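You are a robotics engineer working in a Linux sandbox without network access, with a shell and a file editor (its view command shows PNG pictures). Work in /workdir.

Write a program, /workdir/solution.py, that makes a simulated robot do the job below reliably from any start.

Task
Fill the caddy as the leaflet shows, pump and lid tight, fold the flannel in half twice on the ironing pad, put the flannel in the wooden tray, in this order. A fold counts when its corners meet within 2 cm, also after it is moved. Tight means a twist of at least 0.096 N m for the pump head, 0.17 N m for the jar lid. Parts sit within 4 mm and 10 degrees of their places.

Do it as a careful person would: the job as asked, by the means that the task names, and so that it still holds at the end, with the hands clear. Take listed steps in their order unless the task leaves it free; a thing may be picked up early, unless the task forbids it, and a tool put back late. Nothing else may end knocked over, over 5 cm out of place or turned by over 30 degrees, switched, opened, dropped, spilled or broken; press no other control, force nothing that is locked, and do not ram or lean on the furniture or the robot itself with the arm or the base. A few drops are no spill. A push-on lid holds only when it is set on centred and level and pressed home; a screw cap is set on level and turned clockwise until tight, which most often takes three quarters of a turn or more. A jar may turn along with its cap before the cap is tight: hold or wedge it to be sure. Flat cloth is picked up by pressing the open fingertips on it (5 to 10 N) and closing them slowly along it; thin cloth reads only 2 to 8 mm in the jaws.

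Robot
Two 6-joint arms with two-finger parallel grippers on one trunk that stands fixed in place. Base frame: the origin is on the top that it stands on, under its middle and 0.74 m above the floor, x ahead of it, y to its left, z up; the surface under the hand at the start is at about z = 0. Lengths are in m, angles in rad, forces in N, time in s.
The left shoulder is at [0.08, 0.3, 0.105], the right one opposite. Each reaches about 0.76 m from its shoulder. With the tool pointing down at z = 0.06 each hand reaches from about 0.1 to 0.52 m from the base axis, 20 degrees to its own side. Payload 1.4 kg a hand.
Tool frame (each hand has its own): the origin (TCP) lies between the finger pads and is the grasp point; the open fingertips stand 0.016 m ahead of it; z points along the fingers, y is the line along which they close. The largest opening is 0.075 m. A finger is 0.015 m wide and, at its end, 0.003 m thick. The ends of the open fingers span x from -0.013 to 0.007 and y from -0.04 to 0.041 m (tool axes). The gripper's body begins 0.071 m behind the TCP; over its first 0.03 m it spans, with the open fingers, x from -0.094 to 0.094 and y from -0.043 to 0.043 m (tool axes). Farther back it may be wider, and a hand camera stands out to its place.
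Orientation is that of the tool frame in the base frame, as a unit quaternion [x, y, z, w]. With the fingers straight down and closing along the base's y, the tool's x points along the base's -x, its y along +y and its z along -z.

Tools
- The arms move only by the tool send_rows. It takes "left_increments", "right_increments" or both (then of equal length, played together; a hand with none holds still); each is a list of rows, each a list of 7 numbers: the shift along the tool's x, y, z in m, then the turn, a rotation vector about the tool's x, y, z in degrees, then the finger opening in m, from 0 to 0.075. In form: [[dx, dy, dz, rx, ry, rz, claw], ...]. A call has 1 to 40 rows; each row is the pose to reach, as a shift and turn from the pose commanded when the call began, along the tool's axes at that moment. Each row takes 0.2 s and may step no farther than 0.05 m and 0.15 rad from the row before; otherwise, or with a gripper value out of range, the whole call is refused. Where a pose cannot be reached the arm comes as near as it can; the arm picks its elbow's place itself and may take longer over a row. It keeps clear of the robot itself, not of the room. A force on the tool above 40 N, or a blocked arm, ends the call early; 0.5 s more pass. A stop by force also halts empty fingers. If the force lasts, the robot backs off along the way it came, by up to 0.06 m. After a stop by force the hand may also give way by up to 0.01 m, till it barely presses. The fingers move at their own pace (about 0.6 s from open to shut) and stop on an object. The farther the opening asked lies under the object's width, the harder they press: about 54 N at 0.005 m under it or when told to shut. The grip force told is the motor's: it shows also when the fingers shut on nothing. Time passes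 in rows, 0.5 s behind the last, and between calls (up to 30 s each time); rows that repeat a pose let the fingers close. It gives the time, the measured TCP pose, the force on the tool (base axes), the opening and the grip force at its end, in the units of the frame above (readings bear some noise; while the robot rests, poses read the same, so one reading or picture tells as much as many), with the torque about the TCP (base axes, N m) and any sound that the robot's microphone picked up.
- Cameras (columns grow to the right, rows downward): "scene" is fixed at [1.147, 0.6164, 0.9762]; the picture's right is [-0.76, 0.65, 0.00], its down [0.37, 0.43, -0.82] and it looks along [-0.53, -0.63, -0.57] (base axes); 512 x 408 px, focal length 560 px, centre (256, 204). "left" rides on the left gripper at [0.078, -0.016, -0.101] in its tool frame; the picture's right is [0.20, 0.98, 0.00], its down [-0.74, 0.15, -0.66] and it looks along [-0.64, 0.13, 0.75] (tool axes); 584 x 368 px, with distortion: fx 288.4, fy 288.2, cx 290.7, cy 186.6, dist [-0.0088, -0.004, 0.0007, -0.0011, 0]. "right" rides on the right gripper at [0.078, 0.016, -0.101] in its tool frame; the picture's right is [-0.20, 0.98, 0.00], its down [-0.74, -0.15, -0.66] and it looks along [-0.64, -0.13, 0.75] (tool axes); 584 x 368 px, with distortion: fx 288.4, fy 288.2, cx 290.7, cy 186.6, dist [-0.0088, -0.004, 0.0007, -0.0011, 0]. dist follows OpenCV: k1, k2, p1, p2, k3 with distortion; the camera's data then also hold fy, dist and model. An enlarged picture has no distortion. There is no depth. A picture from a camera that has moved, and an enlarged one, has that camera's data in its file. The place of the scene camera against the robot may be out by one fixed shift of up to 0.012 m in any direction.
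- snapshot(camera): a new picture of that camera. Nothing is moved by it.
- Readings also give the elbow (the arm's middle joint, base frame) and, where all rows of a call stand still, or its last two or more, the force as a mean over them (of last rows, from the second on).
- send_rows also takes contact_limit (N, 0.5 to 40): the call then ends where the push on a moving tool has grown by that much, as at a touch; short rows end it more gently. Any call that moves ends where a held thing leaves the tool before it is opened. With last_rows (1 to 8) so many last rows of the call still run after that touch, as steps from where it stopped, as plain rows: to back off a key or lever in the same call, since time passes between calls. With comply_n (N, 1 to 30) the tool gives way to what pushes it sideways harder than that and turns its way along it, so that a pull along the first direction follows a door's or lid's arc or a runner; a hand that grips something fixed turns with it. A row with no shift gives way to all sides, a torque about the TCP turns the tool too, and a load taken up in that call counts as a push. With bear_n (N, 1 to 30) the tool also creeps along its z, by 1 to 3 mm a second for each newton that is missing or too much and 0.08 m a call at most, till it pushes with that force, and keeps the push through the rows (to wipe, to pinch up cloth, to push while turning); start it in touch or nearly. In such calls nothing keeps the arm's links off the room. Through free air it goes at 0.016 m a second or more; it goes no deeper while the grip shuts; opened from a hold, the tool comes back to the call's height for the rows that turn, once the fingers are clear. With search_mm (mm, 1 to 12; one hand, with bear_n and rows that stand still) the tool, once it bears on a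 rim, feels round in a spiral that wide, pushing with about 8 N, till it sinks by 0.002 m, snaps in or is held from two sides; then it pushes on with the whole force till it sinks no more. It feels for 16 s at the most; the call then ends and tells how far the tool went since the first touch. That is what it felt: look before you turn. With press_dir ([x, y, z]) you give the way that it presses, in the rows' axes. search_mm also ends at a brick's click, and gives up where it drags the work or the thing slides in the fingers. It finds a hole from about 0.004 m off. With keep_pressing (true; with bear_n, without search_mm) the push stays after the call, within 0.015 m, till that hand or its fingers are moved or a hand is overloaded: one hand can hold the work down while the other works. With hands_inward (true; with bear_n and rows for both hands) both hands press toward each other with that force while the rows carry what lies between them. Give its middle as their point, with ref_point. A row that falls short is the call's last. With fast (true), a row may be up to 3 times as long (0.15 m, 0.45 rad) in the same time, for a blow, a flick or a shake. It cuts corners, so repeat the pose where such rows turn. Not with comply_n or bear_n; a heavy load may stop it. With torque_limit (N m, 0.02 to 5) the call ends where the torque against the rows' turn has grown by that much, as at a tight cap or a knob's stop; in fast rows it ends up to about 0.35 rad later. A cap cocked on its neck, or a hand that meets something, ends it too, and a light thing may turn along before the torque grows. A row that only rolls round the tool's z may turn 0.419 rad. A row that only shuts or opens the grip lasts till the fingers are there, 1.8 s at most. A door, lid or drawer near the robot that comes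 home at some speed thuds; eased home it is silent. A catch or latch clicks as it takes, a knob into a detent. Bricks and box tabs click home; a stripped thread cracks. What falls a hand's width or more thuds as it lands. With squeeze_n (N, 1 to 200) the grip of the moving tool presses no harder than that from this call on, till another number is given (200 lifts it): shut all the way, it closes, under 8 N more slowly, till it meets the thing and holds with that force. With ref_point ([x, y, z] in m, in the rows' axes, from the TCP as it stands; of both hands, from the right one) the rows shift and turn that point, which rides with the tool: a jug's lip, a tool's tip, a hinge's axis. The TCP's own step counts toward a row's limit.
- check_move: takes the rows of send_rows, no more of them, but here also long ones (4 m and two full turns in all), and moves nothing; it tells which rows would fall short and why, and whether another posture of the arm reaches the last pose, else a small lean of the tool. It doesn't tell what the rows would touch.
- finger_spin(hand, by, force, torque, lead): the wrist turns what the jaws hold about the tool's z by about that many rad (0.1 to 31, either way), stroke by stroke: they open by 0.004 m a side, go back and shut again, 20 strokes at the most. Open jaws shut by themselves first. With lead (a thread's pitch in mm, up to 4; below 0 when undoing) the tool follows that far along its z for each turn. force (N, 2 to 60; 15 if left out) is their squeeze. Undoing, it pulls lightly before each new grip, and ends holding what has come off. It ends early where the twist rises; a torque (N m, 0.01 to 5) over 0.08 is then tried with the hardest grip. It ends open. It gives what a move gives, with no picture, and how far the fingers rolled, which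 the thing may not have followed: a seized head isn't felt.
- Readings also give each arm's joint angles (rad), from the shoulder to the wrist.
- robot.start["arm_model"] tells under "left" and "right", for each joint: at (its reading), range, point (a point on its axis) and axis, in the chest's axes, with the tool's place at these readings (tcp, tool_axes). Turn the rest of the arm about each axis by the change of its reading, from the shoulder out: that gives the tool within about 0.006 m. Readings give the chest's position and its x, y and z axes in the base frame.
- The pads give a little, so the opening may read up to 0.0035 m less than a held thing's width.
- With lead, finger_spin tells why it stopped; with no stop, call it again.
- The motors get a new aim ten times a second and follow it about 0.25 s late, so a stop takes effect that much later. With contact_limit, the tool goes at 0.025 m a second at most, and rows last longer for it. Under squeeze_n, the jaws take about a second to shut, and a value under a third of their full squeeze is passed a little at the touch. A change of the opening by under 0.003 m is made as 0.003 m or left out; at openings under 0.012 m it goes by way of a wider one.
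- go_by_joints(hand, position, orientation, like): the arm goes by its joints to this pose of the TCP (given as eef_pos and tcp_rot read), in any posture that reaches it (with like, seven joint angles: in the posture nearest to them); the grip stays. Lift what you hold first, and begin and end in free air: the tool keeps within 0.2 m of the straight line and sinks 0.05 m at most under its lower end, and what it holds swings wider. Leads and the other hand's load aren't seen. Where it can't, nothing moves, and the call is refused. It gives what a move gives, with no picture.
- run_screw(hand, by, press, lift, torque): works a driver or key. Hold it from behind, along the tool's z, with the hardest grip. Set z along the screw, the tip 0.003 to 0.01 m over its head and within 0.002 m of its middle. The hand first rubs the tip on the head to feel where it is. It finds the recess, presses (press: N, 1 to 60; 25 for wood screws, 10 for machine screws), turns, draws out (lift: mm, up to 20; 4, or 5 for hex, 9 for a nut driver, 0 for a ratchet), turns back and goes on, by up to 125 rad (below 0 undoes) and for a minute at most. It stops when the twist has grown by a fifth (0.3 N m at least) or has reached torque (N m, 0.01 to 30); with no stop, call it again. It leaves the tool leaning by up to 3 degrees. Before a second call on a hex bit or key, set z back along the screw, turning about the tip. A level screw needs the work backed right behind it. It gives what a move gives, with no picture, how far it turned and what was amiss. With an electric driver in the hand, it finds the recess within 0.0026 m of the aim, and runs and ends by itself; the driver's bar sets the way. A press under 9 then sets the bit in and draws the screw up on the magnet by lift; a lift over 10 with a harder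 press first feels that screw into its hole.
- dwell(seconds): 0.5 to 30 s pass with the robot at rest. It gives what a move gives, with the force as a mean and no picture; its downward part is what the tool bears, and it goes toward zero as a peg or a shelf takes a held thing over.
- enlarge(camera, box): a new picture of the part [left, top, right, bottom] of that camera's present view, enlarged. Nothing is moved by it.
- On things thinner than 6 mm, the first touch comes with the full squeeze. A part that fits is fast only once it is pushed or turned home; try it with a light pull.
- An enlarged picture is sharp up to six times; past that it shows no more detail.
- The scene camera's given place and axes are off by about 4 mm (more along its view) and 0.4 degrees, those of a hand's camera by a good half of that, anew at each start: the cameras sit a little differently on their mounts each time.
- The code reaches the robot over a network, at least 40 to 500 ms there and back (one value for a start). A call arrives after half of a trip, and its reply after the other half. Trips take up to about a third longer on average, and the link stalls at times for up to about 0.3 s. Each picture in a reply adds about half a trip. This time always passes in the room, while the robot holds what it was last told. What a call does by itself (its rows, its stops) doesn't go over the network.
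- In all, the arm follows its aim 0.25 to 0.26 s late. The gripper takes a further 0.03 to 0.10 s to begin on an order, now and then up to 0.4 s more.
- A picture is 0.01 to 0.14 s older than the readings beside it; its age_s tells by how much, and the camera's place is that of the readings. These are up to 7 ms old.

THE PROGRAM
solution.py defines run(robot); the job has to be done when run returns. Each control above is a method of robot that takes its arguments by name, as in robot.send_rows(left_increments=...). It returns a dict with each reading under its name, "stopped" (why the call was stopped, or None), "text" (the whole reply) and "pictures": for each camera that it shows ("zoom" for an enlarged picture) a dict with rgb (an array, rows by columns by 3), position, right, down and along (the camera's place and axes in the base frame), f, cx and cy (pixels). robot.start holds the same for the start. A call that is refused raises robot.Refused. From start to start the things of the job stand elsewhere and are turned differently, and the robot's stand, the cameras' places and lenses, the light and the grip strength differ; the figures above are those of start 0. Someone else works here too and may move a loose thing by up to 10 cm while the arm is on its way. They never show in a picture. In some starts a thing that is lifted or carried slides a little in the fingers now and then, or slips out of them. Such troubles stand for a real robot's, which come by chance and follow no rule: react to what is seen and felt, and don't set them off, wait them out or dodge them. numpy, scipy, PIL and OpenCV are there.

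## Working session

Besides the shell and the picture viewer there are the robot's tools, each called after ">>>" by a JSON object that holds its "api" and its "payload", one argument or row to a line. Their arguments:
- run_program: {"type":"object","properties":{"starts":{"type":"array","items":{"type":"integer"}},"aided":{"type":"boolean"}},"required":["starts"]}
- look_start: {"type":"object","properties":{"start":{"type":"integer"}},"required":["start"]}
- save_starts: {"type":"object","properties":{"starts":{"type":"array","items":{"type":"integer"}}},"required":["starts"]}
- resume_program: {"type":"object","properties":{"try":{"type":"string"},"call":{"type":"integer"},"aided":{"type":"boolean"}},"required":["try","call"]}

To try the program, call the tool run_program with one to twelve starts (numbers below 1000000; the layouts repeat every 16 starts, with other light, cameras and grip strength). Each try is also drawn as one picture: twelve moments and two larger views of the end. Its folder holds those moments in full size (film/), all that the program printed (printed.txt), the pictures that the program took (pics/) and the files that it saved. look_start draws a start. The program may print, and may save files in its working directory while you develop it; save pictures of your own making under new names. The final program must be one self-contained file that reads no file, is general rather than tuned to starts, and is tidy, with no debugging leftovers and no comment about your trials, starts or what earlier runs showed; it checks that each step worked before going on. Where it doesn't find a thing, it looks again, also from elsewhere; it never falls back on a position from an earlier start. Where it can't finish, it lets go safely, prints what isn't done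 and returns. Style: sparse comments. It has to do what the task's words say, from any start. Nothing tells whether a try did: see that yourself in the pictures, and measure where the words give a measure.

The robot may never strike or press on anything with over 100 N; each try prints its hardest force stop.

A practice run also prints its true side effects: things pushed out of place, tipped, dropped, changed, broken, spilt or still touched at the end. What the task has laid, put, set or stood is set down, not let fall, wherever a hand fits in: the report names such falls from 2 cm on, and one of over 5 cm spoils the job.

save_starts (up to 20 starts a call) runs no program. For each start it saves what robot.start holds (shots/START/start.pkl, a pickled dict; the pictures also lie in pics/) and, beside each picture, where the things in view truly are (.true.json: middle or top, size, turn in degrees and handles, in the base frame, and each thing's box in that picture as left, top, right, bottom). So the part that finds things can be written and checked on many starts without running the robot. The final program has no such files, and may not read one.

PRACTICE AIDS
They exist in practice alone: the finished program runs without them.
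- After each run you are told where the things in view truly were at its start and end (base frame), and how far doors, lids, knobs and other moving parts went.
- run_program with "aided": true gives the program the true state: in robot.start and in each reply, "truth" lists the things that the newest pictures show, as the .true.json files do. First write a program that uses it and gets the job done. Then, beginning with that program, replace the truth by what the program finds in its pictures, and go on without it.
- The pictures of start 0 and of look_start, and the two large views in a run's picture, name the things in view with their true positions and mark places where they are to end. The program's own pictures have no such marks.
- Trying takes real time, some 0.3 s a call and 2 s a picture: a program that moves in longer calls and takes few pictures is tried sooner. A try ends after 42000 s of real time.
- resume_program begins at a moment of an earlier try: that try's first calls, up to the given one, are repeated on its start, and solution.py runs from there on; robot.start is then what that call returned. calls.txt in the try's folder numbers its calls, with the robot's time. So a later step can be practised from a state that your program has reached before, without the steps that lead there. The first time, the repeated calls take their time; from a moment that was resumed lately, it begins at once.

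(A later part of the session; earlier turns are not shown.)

```bash
cd /workdir; cat src/p4_map.py
```

```text
# ---------------------------------------------------------------- the map

ON_TABLE = spread((15, 15, 0.03), (0.02, 0.02, 6))
FAR = 0.03


def within(P, corners, margin):
    return ((P > corners.min(0) - margin) & (P < corners.max(0) + margin)).all(-1)


class Map:
    """Poses of things and cameras and the errors of the arms, with one covariance for all."""

    def __init__(self):
        self.value, self.slot, self.parent, self.arms = {}, {}, {}, {}
        self.cov = np.zeros((0, 0))
        self.things = []

    def set(self, name, value, cov, parent=None):
        if name not in self.slot:
            self.slot[name] = slice(len(self.cov), len(self.cov) + 6)
            self.cov = np.pad(self.cov, (0, 6))
        at = self.slot[name]
        self.cov[at, :] = self.cov[:, at] = 0
        self.cov[at, at] = cov
        self.value[name], self.parent[name] = value, parent
        if name in SHAPES and name not in self.things:
            self.things.append(name)

    def forget(self, name):
        self.things = [other for other in self.things if name not in (other, self.parent[other])]

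    def put(self, name, T, cov, parent=None):
        self.set(name, inv(self[parent]) @ T if parent else T, cov, parent)

    def loosen(self, name, cov):
        self.cov[self.slot[name], self.slot[name]] += cov

    def state(self):
        return dict(self.value), self.cov.copy()

    def restore(self, state):
        self.value, self.cov = dict(state[0]), state[1].copy()

    def locate(self, name):
        """The pose in the room, and how it moves with the unknowns."""
        if name is None:
            return np.eye(4), np.zeros((6, len(self.cov)))
        if name in self.arms:
            return self.arms[name].locate()
        T, J = self.locate(self.parent[name])
        T = T @ self.value[name]
        J[:, self.slot[name]] += adjoint(T)
        return T, J

    def __getitem__(self, name):
        return self.locate(name)[0]

    def doubt(self, name):
        """Covariance of a pose in its own axes."""
        T, J = self.locate(name)
        J = adjoint(inv(T)) @ J
        return J @ self.cov @ J.T

    def distance(self, P, allow, mover=None):
        """How far the points are from the table, the things and the rest of the robot, up to FAR, plus allowances."""
        flat = P.reshape(-1, 3)
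        post = np.hypot(flat[:, 0], flat[:, 1]) - np.interp(flat[:, 2], (0.03, 0.08), (0.055, 0.025))
        d = np.minimum(np.minimum(flat[:, 2], post), FAR)
        layers = {}
        for name in self.things:
            if allow.get(name, 0) < 1 and self.parent[name] not in self.arms:
                T, shape = self[name], SHAPES[name]
                corners = carry(T, shape.points)
                low, high = corners.min(0) - FAR - abs(shape.radii).max(), corners.max(0) + FAR + abs(shape.radii).max()
                layer = int(high[2] / 0.05) + 1
                if layer not in layers:
                    index = np.flatnonzero(flat[:, 2] < 0.05 * layer)
                    layers[layer] = index, flat[index, 0], flat[index, 1]
                index, x, y = layers[layer]
                near = index[(x > low[0]) & (x < high[0]) & (y > low[1]) & (y < high[1])]
                d[near] = np.minimum(d[near], shape.distance(carry(inv(T), flat[near]), name == 'tray') + allow.get(name, 0))
        for pieces in (arm.pieces() for arm in self.arms.values() if mover not in (None, arm)):
            index = np.flatnonzero(within(flat, np.vstack(pieces), 2 * FAR))
            for piece in pieces * bool(len(index)):
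                near = index[within(flat[index], piece, 2 * FAR)]
                d[near] = np.minimum(d[near], convex(piece)(flat[near]) - 12 * MM)
        return d.reshape(P.shape[:-1])

    def aim(self, view):
        """Gives the view its pose and tint; masks the arms, and the flannel once it has no known shape."""
        view.T, view.covered = self[view.camera], False
        for arm in self.arms.values():
            own = view.camera == arm.lens
            doubt = 2 * self.cov[self.slot[arm.lens]][2].max() ** 0.5 if own else 0.8 * np.trace(self.doubt(arm.name)[:3, :3]) ** 0.5
            view.covered = view.covered | view.cover(arm.pieces(own), 2 * MM + doubt)
        view.mask = view.covered | view.cloth & ('flannel' not in self.things)
        tints = [np.zeros((8, 3))]
        for name in self.things:
            uv = view.project(carry(self[name], SHAPES[name].patches))
            tints.append(view.look_up(view.image, uv[view.shows(uv)]) - SHAPES[name].colour)
        view.tint = np.median(np.vstack(tints), 0)

    def in_sight(self, view):
        """Per thing, the edge points that nothing hides."""
        poses = {name: self[name] for name in self.things}
        eye, seen = place_of(view.T), {}
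        for name, T in poses.items():
            P = carry(T, SHAPES[name].outline(place_of(inv(T) @ view.T)))
            index = np.flatnonzero(view.shows(view.project(P)))
            for other, To in poses.items():
                if len(index):
                    back = inv(To)
                    index = index[~SHAPES[other].hides(carry(back, P[index]), carry(back, eye[None])[0])]
            if len(index) >= 6:
                seen[name] = index
        return seen

    def models(self, view):
        for name, index in view.seen.items():
            yield (name, SHAPES[name], index) + self.locate(name)
        for arm in self.arms.values():
            if view.camera == arm.lens and not arm.gripping and arm.width > 0.045:
                J = arm.locate()[1]
                for T in arm.fingers(self[arm.name], arm.width):
                    yield 'fingers', FINGER_EDGES, slice(None), T, J

    def fit(self, views, delta=None):
        """Iterated Kalman update on the edges in the views; notes in each how well the things match."""
        prior, information = dict(self.value), inv(self.cov)
        delta = np.zeros(len(self.cov)) if delta is None else delta
        for step, width in enumerate((1, 1, 0.7, 0.5, 0.3, 0.15, 0, 0, None)):
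            for name, value in prior.items():
                change = delta[self.slot[name]]
                self.value[name] = value + change if value.ndim == 1 else value @ small(change)
            if width is None:
                break
            H, b = information.copy(), -information @ delta
            for view in views:
                if step in (0, 4):
                    self.aim(view)
                    view.seen = self.in_sight(view)
                view.T, lens = self.locate(view.camera)
                view.match = {}
                for name, shape, index, T, J in self.models(view):
                    P = carry(T, shape.outline(place_of(inv(T) @ view.T), index))
                    probes = np.stack([0 * P + X, 0 * P + Y, 0 * P + Z, shape.tangents[index] @ T[:3, :3].T])
                    uv = view.project(P)
                    slopes = (view.project(P + 1e-5 * probes) - uv) / 1e-5
                    normal = unit(slopes[3])[:, ::-1] * [-1, 1]
                    G = (slopes[:3] * normal).sum(-1).T
                    A, J = np.c_[G, np.cross(P, G)], J - lens
                    unsure = np.sqrt(((A @ (J @ self.cov @ J.T)) * A).sum(1).mean())
                    span = int(2.5 + width * min(2 + 2.5 * unsure, 7))
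                    offset, strength = view.find_edges(uv, normal, span)
                    noise = np.hypot(0.6, shape.rough * norm(G, axis=1))
                    weight = strength / (1 + (2.5 * offset / (noise * span)) ** 2) ** 1.5 / (2 * noise) ** 2
                    H += J.T @ ((A.T * weight) @ A) @ J
                    b += J.T @ (A.T @ (weight * offset))
                    view.match[name] = (abs(offset) < 1.5 * noise) * np.minimum(2 * strength, 1)
            delta = delta + np.linalg.solve(H, b)
        self.cov = inv(H)
        self.cov = (self.cov + self.cov.T) / 2
        for view in views:
            view.T = self[view.camera]

    def align(self, view):
        """A first guess for fit, when the camera's pose is too uncertain for it."""
        self.aim(view)
        T, J = self.locate(view.camera)
        J = adjoint(inv(T)) @ J
        cov = J @ self.cov @ J.T + spread(0.5, 0.1)
        sure = inv(cov)
        seen = {name: index[::max(2, len(index) // 60)] for name, index in self.in_sight(view).items()
                if self.parent[name] not in self.arms and name != 'leaflet'}
        if not seen:
            return None
        P = np.vstack([carry(inv(T) @ self[name], SHAPES[name].points[index]) for name, index in seen.items()])
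        flow = ((view.pixels(carry(small(1e-5 * np.eye(6)), P)) - view.pixels(P)) / 1e-5).reshape(6, -1)

        def rate(twists, blur):
            back, merit = inv(T @ small(twists)), -0.004 * (twists @ sure * twists).sum(1)
            for name, index in seen.items():
                at = back @ self[name]
                merit += len(index) / len(P) * (view.edge_evidence(SHAPES[name], at, blur, index)
                                                + 0.1 * blur * view.colour_evidence(SHAPES[name], at))
            return merit

        def step(twists, scale):
            stride = inv(4 * sure + flow @ flow.T / len(P) / (4 * scale) ** 2)
            return twists + RANDOM.multivariate_normal(np.zeros(6), stride, len(twists))

        guesses = RANDOM.multivariate_normal(np.zeros(6), 1.5 * cov, 2500)
        return self.cov @ J.T @ sure @ anneal(rate, guesses, step, (6, 5, 4, 3, 3, 2, 2, 1))[0]

    def overlap(self, name, T):
        """Whether the thing, at each of the poses, would be inside another one."""
        P, inside = carry(T, SHAPES[name].patches[::2]), np.zeros(len(T), bool)
        for other in self.things:
            To, shape = self[other], SHAPES[other]
            if name not in (other, self.parent[other]):
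                near = norm(place_of(T) - place_of(To), axis=1) < 1.5 * (shape.size + SHAPES[name].size)
                inside[near] |= (shape.distance(carry(inv(To), P[near]), False) < -MM).any(-1)
        return inside

    def search(self, name, views, guesses, scatter, index=None):
        """The pose near the guesses at which the views show the thing best, and its merit."""
        shape = SHAPES[name]
        index = slice(None, None, max(1, len(shape.points) // 100)) if index is None else index
        scatter = np.array(scatter) * ([1] * 5 + [shape.period > 0])
        quarters = shape.period > 0 and name not in ('flannel', 'leaflet')

        for view in views:
            self.aim(view)
            view.mask = view.covered | view.cloth & (name != 'flannel')
            view.mask |= view.cover([carry(self[other], SHAPES[other].outline(place_of(inv(self[other]) @ view.T)))
                                     for other in self.things if SHAPES[other].size < 0.1
                                     and other not in (name, self.parent.get(name)) and self.parent[other] != name], -MM)

        def colour(T, cap):
            return sum(np.minimum(view.colour_evidence(shape, inv(view.T) @ T), cap) for view in views)

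        def rate(T, blur):
            edges = sum(view.edge_evidence(shape, inv(view.T) @ T, blur, index) for view in views)
            return edges + colour(T, 0.12 * blur + 0.1) - 2 * (T[:, 2, 3] < MM) * self.overlap(name, T)

        def step(T, scale):
            twists = RANDOM.normal(size=(len(T), 6)) * scatter * scale * RANDOM.uniform(0.2, 1, (len(T), 1))
            twists[::7, 5] += (scale > 0.3) * quarters * RANDOM.integers(4, size=len(T[::7])) * np.pi / 2
            return T @ small(twists)

        guesses = guesses[np.argsort(-colour(guesses, 1))[:3000]]
        return anneal(rate, guesses[np.argsort(self.overlap(name, guesses), kind='stable')[:900]], step)

    def search_table(self, name, views, about, reach, swing=np.pi):
        """The same for a thing that stands on the table, within reach of a pose."""
        shape = SHAPES[name]
        twists = RANDOM.uniform(-1, 1, (15000, 6)) * [reach, reach, 0, 0, 0, swing * (shape.period > 0)]
        step = 5 * MM + 0.1 * shape.size
        about = shift(place_of(about) * [1, 1, 0]) @ turn(Z, yaw_of(about))
        return self.search(name, views, about @ small(twists), (step, step, 0, 0, 0, step / shape.size))
```

```bash
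cd /workdir; cat src/p5_arm.py src/p6_eyes.py
```

```text
# ---------------------------------------------------------------- the arms

FINGER_SKIN = np.vstack([skin(piece, step) for piece, step in zip(FINGER, (4, 8, 16))])
FINGER_SLACK = np.interp(FINGER_SKIN[:, 2], (-0.06, 0), (3 * MM, 0))
LINK_SKINS = [(joint, skin(piece, 28)) for joint, piece in LINKS[2:]]
TIP = np.array([-1, 0, 11]) * MM
END = np.array([-1, 0, 16]) * MM
OPEN = 0.075
MARGIN = 10 * MM
LENS_DOUBT = spread((2, 2, 3.5), 0.25)


class Arm:
    """Kinematics with the learnt errors of the readings, and moves given as true tool poses."""

    AXES = (Z, Y, Y, Y, X, Z)
    STIFFNESS = np.array([80, 80, 80, 10, 10, 10])

    def __init__(self, robot, name, world):
        self.robot, self.name, self.world, self.lens = robot, name, world, name + ' lens'
        self.claw, self.gripping, self.held, self.q = OPEN, False, None, None
        self.measure(robot.start['arm_model'][name], np.array(robot.start['chest position']))
        side = 1 if name == 'right' else -1
        self.body = [np.array(piece) * MM for piece in hand_pieces(side)]
        self.body_skin = np.vstack([skin(piece, 14) for piece in hand_pieces(side)])
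        world.arms[name] = self
        world.set(name + ' base', turn(Y, -1.2 * DEG), spread((8, 6, 5), (0.4, 0.3, 0.4)))
        world.set(name + ' offsets', np.zeros(6), np.diag((np.array([0.8, 0.8, 1.8, 2.5, 2.5, 2.8]) * DEG) ** 2))
        world.set(name + ' sag', np.array([0, 0.07, 0, 0.5, 0.08, 0]) * DEG,
                  np.diag((np.array([0.01, 0.03, 0.1, 0.2, 0.15, 0.01]) * DEG) ** 2))
        world.set(name + ' play', np.eye(4), spread(0.6, 0.12))
        self.take(robot.start)
        self.command = self.reading
        self.mount = inv(self.reading) @ lens_pose(robot.start['pictures'][name])
        world.set(self.lens, self.mount, LENS_DOUBT, name)

    def measure(self, model, chest):
        used = [0, 1, 3, 4, 5, 6]
        point, axis = np.array(model['point'])[used] + chest, np.array(model['axis'])[used]
        tool = frame(Rotation.from_matrix(np.array(model['tool_axes']).T), np.array(model['tcp']) + chest)
        self.foot = np.r_[point[0, :2], point[1, 2]]
        self.lengths = (norm(point[1] - self.foot), norm(point[2] - point[1]), norm(point[3] - point[2]),
                        norm(np.cross(point[4] - point[3], axis[4])))
        self.wrist = carry(inv(tool), point[4:5] + axis[4] * ((point[3] - point[4]) @ axis[4]))[0] * [1, 0, 1]
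        q = self.solve(tool)
        sign = np.sign([F[:3, :3] @ a @ b for F, a, b in zip(self.frames(q), self.AXES, axis)])
        reach = np.array(model['range'])[used] - np.array(model['at'])[used, None]
        self.limits = np.sort(q[:, None] + sign[:, None] * reach)
        self.limits[2, 0] = 0.12

    def frames(self, q):
        out, upper, fore, link = self.lengths
        steps = self.foot, out * X, upper * Z, fore * Z, link * Z, 0 * Z
        T, frames = np.eye(4), []
        for step, axis, angle in zip(steps, self.AXES, np.moveaxis(q, -1, 0)):
            T = T @ shift(step) @ turn(axis, angle)
            frames.append(T)
        return frames + [T @ shift(-self.wrist)]

    def solve(self, T):
        out, upper, fore, link = self.lengths
        W = place_of(T @ shift(self.wrist)) - self.foot
        bearing = np.arctan2(W[..., 1], W[..., 0])
        R = turn(Z, -bearing) @ T
        lean = np.arctan2(R[..., 0, 2], R[..., 2, 2]) % (2 * np.pi)
        r = np.hypot(W[..., 0], W[..., 1]) - out - link * np.sin(lean)
        h = W[..., 2] - link * np.cos(lean)
        elbow = np.arccos(np.clip((r * r + h * h - upper ** 2 - fore ** 2) / (2 * upper * fore), -1, 1))
        shoulder = np.arctan2(r, h) - np.arctan2(fore * np.sin(elbow), upper + fore * np.cos(elbow))
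        return np.stack([bearing, shoulder, elbow, lean - shoulder - elbow, -np.arcsin(np.clip(R[..., 1, 2], -1, 1)),
                         np.arctan2(R[..., 1, 0], R[..., 1, 1])], -1)

    @staticmethod
    def load(q):
        """Rough torque of the arm's weight at each joint."""
        a, b, c = np.moveaxis(np.cumsum(q[..., 1:4], -1), -1, 0)
        wrist = np.sin(c) * (1.1 + 0.55 * np.cos(q[..., 4]))
        elbow = wrist + 5.1 * np.sin(b)
        return np.stack([0 * a, elbow + 8.3 * np.sin(a), elbow, wrist, -0.55 * np.cos(c) * np.sin(q[..., 4]), 0 * a], -1)

    def bend(self, q):
        return self.world.value[self.name + ' offsets'] + self.world.value[self.name + ' sag'] * self.load(q)

    def true_frames(self, q):
        return [self.world.value[self.name + ' base'] @ F for F in self.frames(q + self.bend(q))]

    def locate(self):
        value, slot = self.world.value, self.world.slot
        frames = self.true_frames(self.q)
        T = frames[-1] @ value[self.name + ' play']
        screws = np.array([adjoint(F)[:, 3:] @ axis for F, axis in zip(frames, self.AXES)]).T
        J = np.zeros((6, len(self.world.cov)))
        for part, block in (('base', adjoint(value[self.name + ' base'])), ('offsets', screws),
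                            ('sag', screws * self.load(self.q)), ('play', adjoint(T))):
            J[:, slot[self.name + ' ' + part]] = block
        return T, J

    @property
    def pose(self):
        return self.locate()[0]

    @property
    def tip(self):
        return tips(self.pose)

    @property
    def halted(self):
        return self.reply['stopped'] or 'out of reach' in self.reply['text'] and 'out of reach'

    def tool(self, q):
        return self.true_frames(q)[-1] @ self.world.value[self.name + ' play']

    def joints(self, T):
        """The joint readings that put the tool truly at T, and how far they keep from their limits."""
        value = self.world.value
        true = self.solve(inv(value[self.name + ' base']) @ T @ inv(value[self.name + ' play']))
        q = true - self.bend(true - self.bend(true))
        room = np.minimum(q - self.limits[:, 0], self.limits[:, 1] - q).min(-1)
        return q, np.minimum(room, true[..., 2] - self.limits[2, 0])

    @staticmethod
    def fingers(T, width):
        return [T @ np.diag([1, side, 1, 1]) @ shift(width / 2 * Y) for side in (1, -1)]

    def pieces(self, own=False):
        T = self.pose
        pieces = [carry(F, np.array(piece) * MM) for F in self.fingers(T, self.width) for piece in FINGER]
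        if own:
            return pieces + [carry(T, self.body[0])]
        frames = self.true_frames(self.q)
        return pieces + [carry(T, piece) for piece in self.body] + [carry(frames[j], piece * MM) for j, piece in LINKS]

    def take(self, reply):
        self.reply = reply
        self.width = reply[self.name + '_gripper_width']
        self.read(frame(Rotation.from_quat(reply[self.name + '_tcp_rot']), reply[self.name + '_eef_pos']))

    def read(self, reading):
        self.reading, q = reading, self.solve(reading)
        if self.q is not None:
            moved = np.minimum(abs(q - self.q).max() / 0.3, 1)
            self.world.loosen(self.name + ' play', moved * spread(0.5, 0.1))
        self.q = q

    def clearance(self, T, width, allow=None, load=None):
        """For each tool pose, the gap between the arm and all things; below zero where it can't reach."""
        poses = T.reshape(-1, 4, 4)
        q, room = self.joints(poses)
        gap, able = np.minimum(room, 0) - FAR, np.flatnonzero(room > 0.02)
        hand = [carry(F, FINGER_SKIN) for F in self.fingers(np.eye(4), width)] + [self.body_skin]
        slack = [FINGER_SLACK, FINGER_SLACK, np.full(len(self.body_skin), 4 * MM)]
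        if load is not None:
            hand, slack = hand + [load], slack + [np.zeros(len(load))]
        slack = np.concatenate(slack + [np.full(len(points), 8 * MM) for _, points in LINK_SKINS])
        for first in range(0, len(able), 300):
            some = able[first:first + 300]
            frames = self.true_frames(q[some])
            P = [carry(poses[some], np.vstack(hand))] + [carry(frames[j], points) for j, points in LINK_SKINS]
            gap[some] = (self.world.distance(np.concatenate(P, 1), allow or {}, self) - slack).min(1)
        return gap.reshape(T.shape[:-2])

    def sweep(self, a, b, shares):
        return self.tool(a + np.outer(shares, b - a))

    def within_reach(self, path):
        """The path with the hand swung out about its fingertips as far as the joints need it."""
        def swung(angles):
            axes = unit(np.cross(tips(path) - self.foot, Z)) * angles[..., None]
            return posed(small(np.concatenate([0 * axes, axes], -1)) @ path, tips(path))

        angles = np.arange(0, 52, 2)[:, None] * DEG + np.zeros(len(path))
        need = angles[(np.minimum(self.joints(swung(angles))[1], 0.2) - 0.02 * angles).argmax(0), 0]
        gone = np.r_[0, np.cumsum(norm(np.diff(tips(path), axis=0), axis=1))]
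        return swung((need - 4 * abs(gone[:, None] - gone)).max(1))

    def route(self, goal):
        """A clear way to the goal: the shortest through a random road map, checked edge by edge."""
        load = carry(self.world.value[self.held], SHAPES[self.held].skin) if self.held else None
        width = self.width if self.gripping else max(self.width, self.claw)
        ends = np.array([self.pose, goal])
        marks = np.array([[0, 0, 0.016], [0.09, 0, -0.11], [-0.09, 0, -0.08]])
        least = np.clip(self.clearance(ends, width, load=load), -FAR, MARGIN) - MM

        def lacks(T):
            away = norm(carry(T, marks)[:, None] - carry(ends, marks), axis=-1).max(-1)
            need = np.minimum((least + 0.15 * away).min(1), MARGIN)
            free = self.clearance(T, width, load=load)
            return (np.where(free > -FAR, free, np.where(away.min(1) < 0.02, FAR, -1)) < need)

        def steps(a, b):
            T = carry(self.sweep(a, b, np.linspace(0, 1, 9)), marks)
            return int(norm(np.diff(T, axis=0), axis=-1).max(1).sum() / (12 * MM)) + 2

        nodes, verdicts = np.array([self.q, self.joints(goal)[0]]), {}
        for count in (0, 60, 200, 500):
            share = RANDOM.uniform(-0.3, 1.3, (count, 1)).clip(0, 1)
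            q = RANDOM.uniform(0.2, 1, (count, 1)) * RANDOM.normal(0, (0.2, 0.15, 0.2, 0.25, 0.15, 0.5), (count, 6))
            q[:, 1] -= RANDOM.uniform(0.1, 0.5, count)
            if not count:
                share, q = np.repeat([[0], [0.5], [1]], 4, 0), np.outer(np.tile([0.1, 0.2, 0.3, 0.42], 3), -np.eye(6)[1])
            q = np.clip(q + nodes[0] + share * (nodes[1] - nodes[0]), self.limits[:, 0] + 0.1, self.limits[:, 1] - 0.1)
            T = self.true_frames(q)[-1]
            level = tilt_of(T @ self.world.value[self.held]) < 30 * DEG if self.held else True
            nodes = np.vstack([nodes, q[level & ~lacks(T)]])
            cost = norm((nodes[:, None] - nodes) * [2, 2, 1.5, 1, 1, 0.7], axis=-1)
            cost = (cost + 0.15 * cost ** 2 + 0.25) * (1 - np.eye(len(nodes)))
            for (a, b), clear in verdicts.items():
                cost[a, b] = cost[b, a] = cost[a, b] * clear
            for _ in range(60):
                length, before = dijkstra(cost, indices=1, return_predecessors=True)
                if np.isinf(length[0]):
                    break
                way = [0]
                while way[-1] != 1:
                    way.append(before[way[-1]])
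                for a, b in zip(way, way[1:]):
                    if (a, b) not in verdicts:
                        shares = np.linspace(0, 1, steps(nodes[a], nodes[b]) + 1)[1:-1]
                        verdicts[a, b] = not lacks(self.sweep(nodes[a], nodes[b], shares)).any()
                    if not verdicts[a, b]:
                        cost[a, b] = cost[b, a] = 0
                        break
                else:
                    return np.vstack([paced(self.sweep(nodes[a], nodes[b], np.linspace(0, 1, 300)))
                                      for a, b in zip(way, way[1:])])
        raise Trouble('the %s hand finds no clear way' % self.name)

    @property
    def lag(self):
        """How far friction holds the joints back from their aims."""
        return np.clip(self.solve(self.command) - self.q, -DEG, DEG)

    def trust(self, share):
        """Rows count from the last command, which is not told; takes it to lie that much nearer to the reading."""
        self.command = self.command @ small(share * between(self.command, self.reading))

    def rows(self, aims):
        steps = between(self.command, self.frames(aims)[-1])
        return np.c_[steps[:, :3], steps[:, 3:] / DEG, np.full(len(steps), self.claw)].tolist()

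    def moved(self, rows, reply, loaded=False):
        self.take(reply)
        self.command = self.command @ small(np.array(rows[-1][:6]) * ([1] * 3 + [DEG] * 3))
        lag = between(self.command, self.reading)
        if self.halted or not loaded and (norm(lag[:3]) > 7 * MM or norm(lag[3:]) > 2 * DEG):
            self.command = self.reading
        if self.held and (self.width < 0.02 or 'left the tool' in (reply['stopped'] or '')):
            raise Slip('the %s slipped out of the hand' % self.held)

    def send(self, rows, loaded=False, **options):
        self.moved(rows, order(self.robot, {self: rows}, **options), loaded)
        if 'bear_n' in options:
            self.command = self.reading
        return not self.halted

    def drive(self, aims, loaded=False):
        """Sends joint aims as rows, with more between them where a step is too long; tells whether all of them ran."""
        aims = np.vstack([self.solve(self.command), aims])
        counts = lengths(self.frames(aims)[-1], 0.045, 0.135).astype(int) + 1
        aims = np.vstack([np.linspace(a, b, count + 1)[1:] for a, b, count in zip(aims, aims[1:], counts)])
        return all(self.send(self.rows(aims[i:i + 40]), loaded) for i in range(0, len(aims), 40))

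    def follow(self, path, trust=0.3):
        self.trust(trust)
        return self.drive(self.joints(path)[0])

    def go(self, goal):
        for _ in range(3):
            if self.follow(self.route(goal)) or self.miss(goal) < 6 * MM:
                return
            if 'force' in self.halted:
                break
        raise Trouble('the %s hand was stopped on its way: %s' % (self.name, self.halted))

    def glide(self, goal, step=0.03, trust=0.3):
        return self.follow(paced(straight(self.pose, goal), step), trust)

    def settle(self, goal, point=TIP, within=0.5 * MM, tries=6):
        """Creeps up on a pose against the joints' friction, till a point of the tool is there."""
        for _ in range(tries):
            if self.miss(goal, point) < within and norm(between(self.pose, goal)[3:]) < DEG:
                return
            self.glide(goal, trust=0.8)

    def stroke(self, goal, way=Z):
        """Plans a short stroke down a way to a pose, in which every joint slides and so lags by the same each time."""
        top = shift(16 * MM * way) @ goal
        tops = posed(small(RANDOM.uniform(-3, 3, (200, 6)) * np.repeat((0, DEG), 3)) @ top, tips(top))
        q, (backs, room) = self.joints(goal)[0], self.joints(tops)
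        merit = ((backs - q) * np.sign(self.joints(top)[0] - q)).min(1) + np.minimum(room - 0.03, 0)
< truncated lines 291-315 >
...   self.send([[0] * 6 + [self.claw]] * 2, **({'squeeze_n': squeeze} if squeeze else {}))


def straight(A, B):
    return A @ small(np.outer(np.linspace(0, 1, 200), between(A, B)))


def lengths(poses, step, angle):
    """From pose to pose, how many rows of that size it takes."""
    moves = between(poses[:-1], poses[1:])
    return np.maximum(norm(moves[:, :3], axis=1) / step, norm(moves[:, 3:], axis=1) / angle)


def paced(poses, step=0.035, angle=0.115):
    """Rows out of a dense run of poses, easing in and out."""
    gone = np.r_[0, np.cumsum(lengths(poses, step, angle))]
    n = int(gone[-1]) + 1 + (gone[-1] > 0.3) + (gone[-1] > 1)
    pace = np.minimum(np.minimum(np.arange(1, n + 1), np.arange(n, 0, -1)) / 2, 1)
    index = np.searchsorted(gone, gone[-1] * np.cumsum(pace)[:-1] / pace.sum())
    return poses[np.r_[index, -1]]


def tips(T):
    return carry(T, END[None])[..., 0, :]


def posed(T, tip):
    return shift(tip - tips(T)) @ T


def leaned(T, toward, degrees):
    return posed(turn(np.cross(toward, Z), degrees * DEG) @ T, tips(T))


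def through(poses):
    """A dense path on which the fingertips go straight from pose to pose."""
    shares = np.linspace(0, 1, 31)[1:, None]
    return np.vstack([posed(A @ small(shares * between(A, B)), tips(A) + shares * (tips(B) - tips(A)))
                      for A, B in zip(poses, poses[1:])])


def move(ways, step=12 * MM, trust=0.3):
    """Moves the hands together, each through as many poses of its own; tells whether they got there."""
    joints = {arm: np.vstack([arm.q, arm.joints(arm.within_reach(through([arm.pose, *way])))[0]]) for arm, way in ways.items()}
    gone = np.r_[0, np.cumsum(np.max([lengths(arm.tool(q), step, 0.085) for arm, q in joints.items()], 0))]
    marks = np.linspace(0, gone[-1], int(gone[-1]) + 2)[1:]
    for arm in ways:
        arm.trust(trust)
    return all(play({arm: np.transpose([np.interp(marks[i:i + 40], gone, angle) for angle in q.T]) for arm, q in joints.items()})
               for i in range(0, len(marks), 40))


def play(aims):
    rows = {arm: arm.rows(aims[arm]) for arm in aims}
    reply = order(next(iter(rows)).robot, rows)
    for arm in rows:
        arm.moved(rows[arm], reply)
    return not arm.halted


def order(robot, rows, **options):
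    try:
        return robot.send_rows(**{arm.name + '_increments': rows[arm] for arm in rows}, **options)
    except robot.Refused as error:
        for arm in rows:
            arm.command = arm.reading
        raise Trouble('a move was refused: %s' % error) from None
# ---------------------------------------------------------------- looking

# In the leaflet's order; mm and N. A part sinks into its base by depth, the last stretch (rim) as a close fit.
# The fingertips hold it at grip over its foot. A cap's seat is where its thread begins.
Part = namedtuple('Part', 'base seat depth rim grip widths squeeze')
PARTS = {
    'bottle': Part('caddy', (0, WELLS[0], 6), 12, 12, 40, [50], 40),
    'pump': Part('bottle', (0, 0, 92), 53, 6, 4, [30.6], 200),
    'jar': Part('caddy', (0, WELLS[1], 6), 12, 12, 16, [50], 40),
    'lid': Part('jar', (0, 0, 37.5), 4.5, 4.5, 3.5, [52], 200),
    'holder': Part('caddy', (0, WELLS[2], 6), 12, 12, 15.5, [50], 35),
    'dish': Part('caddy', (0, 101.7, 6), 7, 7, 9.5, [55], 35),
    'rest': Part('dish', (0, 0, 10.5), 5.5, 5.5, 7.5, [45], 35),
    'tealight': Part('holder', (0, 0, 26), 7, 7, 9, [38], 12),
    'soap': Part('rest', (0, 0, 16), 0, 0, 4, [42, 65], 15),
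    'shade': Part('holder', (0, 0, 27), 14, 6, 26, [51], 25)}
LOOSE = ['bottle', 'lid', 'dish', 'rest', 'holder', 'tealight', 'jar', 'soap', 'block', 'shade']
SURE = 0.55


def seat_of(name):
    """The part's place in its base's frame."""
    return shift(np.array(PARTS[name].seat) * MM) @ turn(Z, 90 * DEG * (name == 'dish'))


class Eyes:
    """Takes pictures and keeps the map up to date with them."""

    def __init__(self, robot, world):
        self.robot, self.world, self.leaflet_seen = robot, world, False
        self.whole = View(robot.start['pictures']['scene'], 'scene')
        world.set('scene', self.whole.T, spread(8, 0.4))

    def zoom(self, points):
        self.whole.T = self.world['scene']
        uv = self.whole.project(np.array(points))
        half = max((np.ptp(uv, axis=0) / self.whole.size).max(), 1 / 6) * self.whole.size / 2
        half = np.minimum(half, self.whole.size / 2)
        middle = np.clip((uv.min(0) + uv.max(0)) / 2, half, self.whole.size - half)
        reply = self.robot.enlarge(camera='scene', box=np.r_[middle - half, middle + half].tolist())
        return View(reply['pictures']['zoom'], 'scene')

    def around(self, T, reach, height=0.06):
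        return self.zoom(place_of(T) + [[x, y, z] for x in (-reach, reach) for y in (-reach, reach) for z in (0, height)])

    def scene(self):
        return View(self.robot.snapshot(camera='scene')['pictures']['scene'], 'scene')

    def bench(self):
        """The caddy and the parts in front of it."""
        middle = place_of(self.world['caddy']) * [1, 1, 0]
        points = [place_of(self.world[name]) for name in LOOSE if name in self.world.things]
        if len(points) < len(LOOSE):
            points += [middle + (0.29, y, 0) for y in (-0.15, 0.15)]
        points += [middle + (0, y, 0) for y in (-0.1, 0.1)]
        return self.zoom([p + corner for p in points for corner in ((0.05, 0.05, 0), (0.05, -0.05, 0), (-0.05, 0.05, 0.06),
                                                                    (-0.05, -0.05, 0.06))])

    def hand(self, arm):
        picture = self.robot.snapshot(camera=arm.name)['pictures'][arm.name]
        arm.read(lens_pose(picture) @ inv(arm.mount))
        return View(picture, arm.lens)

    @staticmethod
    def agreement(views, names):
        """The share of the visible edge points of these things that lie on edges, and how much of them is visible."""
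        matches = [view.match[name] for view in views for name in names if name in view.match]
        count = sum(map(len, matches))
        return sum(m.sum() for m in matches) / max(count, 1), count / sum(len(SHAPES[name].points) for name in names)

    def fit(self, views):
        """Fits the map to the views; where a hand's camera isn't where it was expected, finds it first."""
        world, state = self.world, self.world.state()
        world.fit(views)
        for arm in world.arms.values():
            for view in views:
                fixed = [name for name in world.things if name not in (arm.held, 'leaflet')]
                if view.camera == arm.lens and self.agreement([view], fixed)[0] < 0.55:
                    first, merit = world.state(), self.agreement([view], fixed)[0]
                    world.restore(state)
                    world.loosen(arm.name + ' play', spread(2, 0.7))
                    world.fit(views, world.align(view))
                    if self.agreement([view], fixed)[0] < merit + 0.05:
                        world.restore(state)
                        world.fit(views)

    def look(self, views, pushed=None):
        """Updates the map; returns the loose things that are no longer where they were."""
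        world, moved = self.world, []
        if pushed:
            world.loosen(pushed, spread((2, 2, 0), (0, 0, 0.7)))
        for name in world.things:
            world.loosen(name, spread(0.7, 1) if world.parent[name] in world.arms else spread((0.1, 0.1, 0), (0, 0, 0.05)))
        before = world.state()
        self.fit(views)
        for name in world.things:
            was, parent, (share, seen) = world.value[name], world.parent[name], self.agreement(views, [name])
            if parent in world.arms and seen > 0.12 and share < 0.9:
                guesses = self.slides(name, views)
            elif name == pushed and share < 0.8:
                guesses = [world.search_table(name, views, world[name], 0.012, 0.05)[0]]
            elif not parent and name != 'leaflet' and self.missed(views, name):
                guesses = self.shifts(name, views)
            else:
                continue
            for T in guesses:
                world.restore(before)
                world.set(name, T, spread(1.5, 2) if parent else spread((3, 3, 0.03), (0.02, 0.02, 4)), parent)
                trial = world.state()
                self.fit(views)
                now, shown = self.agreement(views, [name])
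                if now * min(1.3 * shown / seen, 1) > max(share + 0.08, 0.5):
                    before, share = trial, now
            if guesses:
                world.restore(before)
                self.fit(views)
                if not parent and norm(between(was, world.value[name]) * np.repeat((1, 0.02), 3)) > 4 * MM:
                    moved.append(name)
        return moved

    def missed(self, views, name):
        """Whether the views ought to show the thing and don't."""
        bar = 0.7 if name in ('pad', 'tray') else 0.45
        limits = [(bar, 0.15) if view.camera == 'scene' else (0.3, 0.35) for view in views]
        return self.agreement(views, [name])[0] < bar and any(
            share < most and seen > least for (share, seen), (most, least) in zip((self.agreement([view], [name]) for view in views), limits))

    def shifts(self, name, views):
        """Where a thing that was moved on the table may be now."""
        world, swing = self.world, 0.5 if name == 'flannel' else np.pi
        return [world.search_table(name, views, world[name], reach, swing)[0] for reach in (0.02, 0.12)]

    def slides(self, name, views):
        """Other poses in the hand that the views allow, in case the part has slid between the fingers."""
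        world, shape = self.world, SHAPES[name]
        draws = RANDOM.normal(size=(3000, 3)) * (np.arange(3000) > 0)[:, None]
        twists = draws[:, [0, 0, 1, 0, 2, 0]] * (9 * MM, 0, 9 * MM, 0, 4 * DEG, 0)
        poses = shift(TIP) @ small(twists) @ shift(-TIP) @ world.value[name]
        index = slice(None, None, max(1, len(shape.points) // 100))
        merit = sum(view.edge_evidence(shape, inv(view.T) @ world[world.parent[name]] @ poses, 1, index) for view in views)
        merit -= 0.03 * (draws[:, :2] ** 2).sum(1)
        middles, least, found = carry(poses, shape.middle[None])[:, 0], merit[0] - 0.05, [0]
        while len(found) < 4:
            merit[norm(middles - middles[found[-1]], axis=1) < 3.5 * MM] = -np.inf
            if merit.max() < least:
                break
            found.append(merit.argmax())
        return list(poses[found[1:]])

    def find(self, name, views, about, reach, swing=np.pi, sure=SURE):
        T, merit = self.world.search_table(name, views, about, reach, swing)
        if merit > sure:
            self.world.set(name, T, ON_TABLE)
        return merit > sure

    def find_nozzle(self, views):
        """The pump may have lagged behind the fingers; its chrome nozzle shows as streaks along its axis."""
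        self.look(views)
        poses, merit = self.world['pump'] @ turn(Z, np.arange(-10, 34, 2) * DEG), 0
        axis = carry(poses, np.arange(11, 28)[:, None] * MM * X + 35.5 * MM * Z)
        for view in views:
            side = unit(np.cross(poses[:, :3, 0], axis[:, 8] - place_of(view.T)))
            uv = view.project(axis[:, :, None] + side[:, None, None] * np.arange(-9, 10)[:, None] * MM / 2)
            strip = cv2.remap(view.image, uv.reshape(len(poses), -1, 2).astype(np.float32), None, cv2.INTER_LINEAR)
            strip, shown = strip.reshape(*uv.shape[:-1], 3), view.shows(uv)[:, 1:-1, 1:-1, None]
            across, along = (shown * slope / (norm(slope, axis=-1, keepdims=True) + 0.1) for slope in (
                strip[:, 1:-1, 2:] - strip[:, 1:-1, :-2], (strip[:, 2:, 1:-1] - strip[:, :-2, 1:-1]) / 2))
            merit += (norm(across.mean(1), axis=-1) - 0.7 * norm(along, axis=-1).mean(1)).mean(1)
        self.world.put('pump', poses[merit.argmax()], spread(0.5, (0.3, 0.3, 1)), 'bottle')

    def find_fingers(self, arm, view):
        """Learns from the open fingers how the hand's camera sits on its mount."""
        world = self.world
        fingers, sd = inv(world.value[arm.lens]) @ arm.fingers(np.eye(4), arm.width), np.diag(LENS_DOUBT) ** 0.5

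        def rate(twists, blur):
            back = inv(small(twists))
            return sum(view.edge_evidence(FINGER_EDGES, back @ T, blur, slice(None)) for T in fingers) - 0.01 * ((twists / sd) ** 2).sum(1)

        def step(twists, scale):
            return twists + RANDOM.normal(size=twists.shape) * sd * scale / 3

        twist = anneal(rate, RANDOM.normal(size=(1500, 6)) * sd * [1.5, 1.5, 1.5, 0, 0, 0], step)[0]
        world.value[arm.lens] = world.value[arm.lens] @ small(twist)

    def find_caddy(self):
        world = self.world
        for reach in (0.25, 0.25, 0.4, 0.4, 0.6, 0.6):
            T = world.search_table('caddy', [self.whole], shift([0.25, -0.55, 0]), reach)[0]
            close = self.around(T, 0.16, 0.02)
            guesses = T @ turn(Z, np.pi * (np.arange(200) % 2)) @ small(RANDOM.normal(size=(200, 6)) * [3, 3, 0, 0, 0, 10] * MM)
            T, merit = world.search('caddy', [close], guesses, (4 * MM, 4 * MM, 0, 0, 0, 0.02))
            if merit > 0.4:
                world.set('caddy', T, ON_TABLE)
                world.fit([self.whole, close])
                return
            self.whole = self.scene()
        raise Trouble('the caddy is not in sight')

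    def find_furniture(self, *views):
        world, anywhere = self.world, shift([0.25, -0.1, 0])
        if 'flannel' not in world.things:
            self.find('flannel', views[:1], anywhere, 0.5, 0.5)
        if 'pad' not in world.things and 'flannel' in world.things:
            self.find('pad', views[:1], world['flannel'], 0.04, 0.2, 0.3)
        if 'tray' not in world.things:
            self.find('tray', views[:1], anywhere, 0.5)
        if not self.leaflet_seen:
            behind = world['caddy'] @ shift(-0.17 * X)
            self.leaflet_seen = self.find('leaflet', views, behind @ shift(-0.03 * X), 0.16, 0.4, SURE * len(views) ** 0.5)
            if not self.leaflet_seen:
                world.set('leaflet', behind, ON_TABLE)

    def find_parts(self, views):
        world = self.world
        for name in LOOSE:
            if name not in world.things:
                self.find(name, views, shift(0.1 * X) @ world['caddy'], 0.35, sure=SURE * len(views) ** 0.5)
        if 'block' in world.things and 'pump' not in world.things:
            ahead = wrap(yaw_of(world['block']), np.pi / 2) - yaw_of(world['block'])
            world.set('pump', shift(54 * MM * Z) @ turn(Z, ahead), spread(0.7, (0.3, 0.3, 3)), 'block')

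    def forget_doubtful(self, views):
        for name in LOOSE:
            if name in self.world.things and any(share < 0.42 and seen > 0.2 for share, seen in (
                    self.agreement([view], [name]) for view in views)):
                self.world.forget(name)
```

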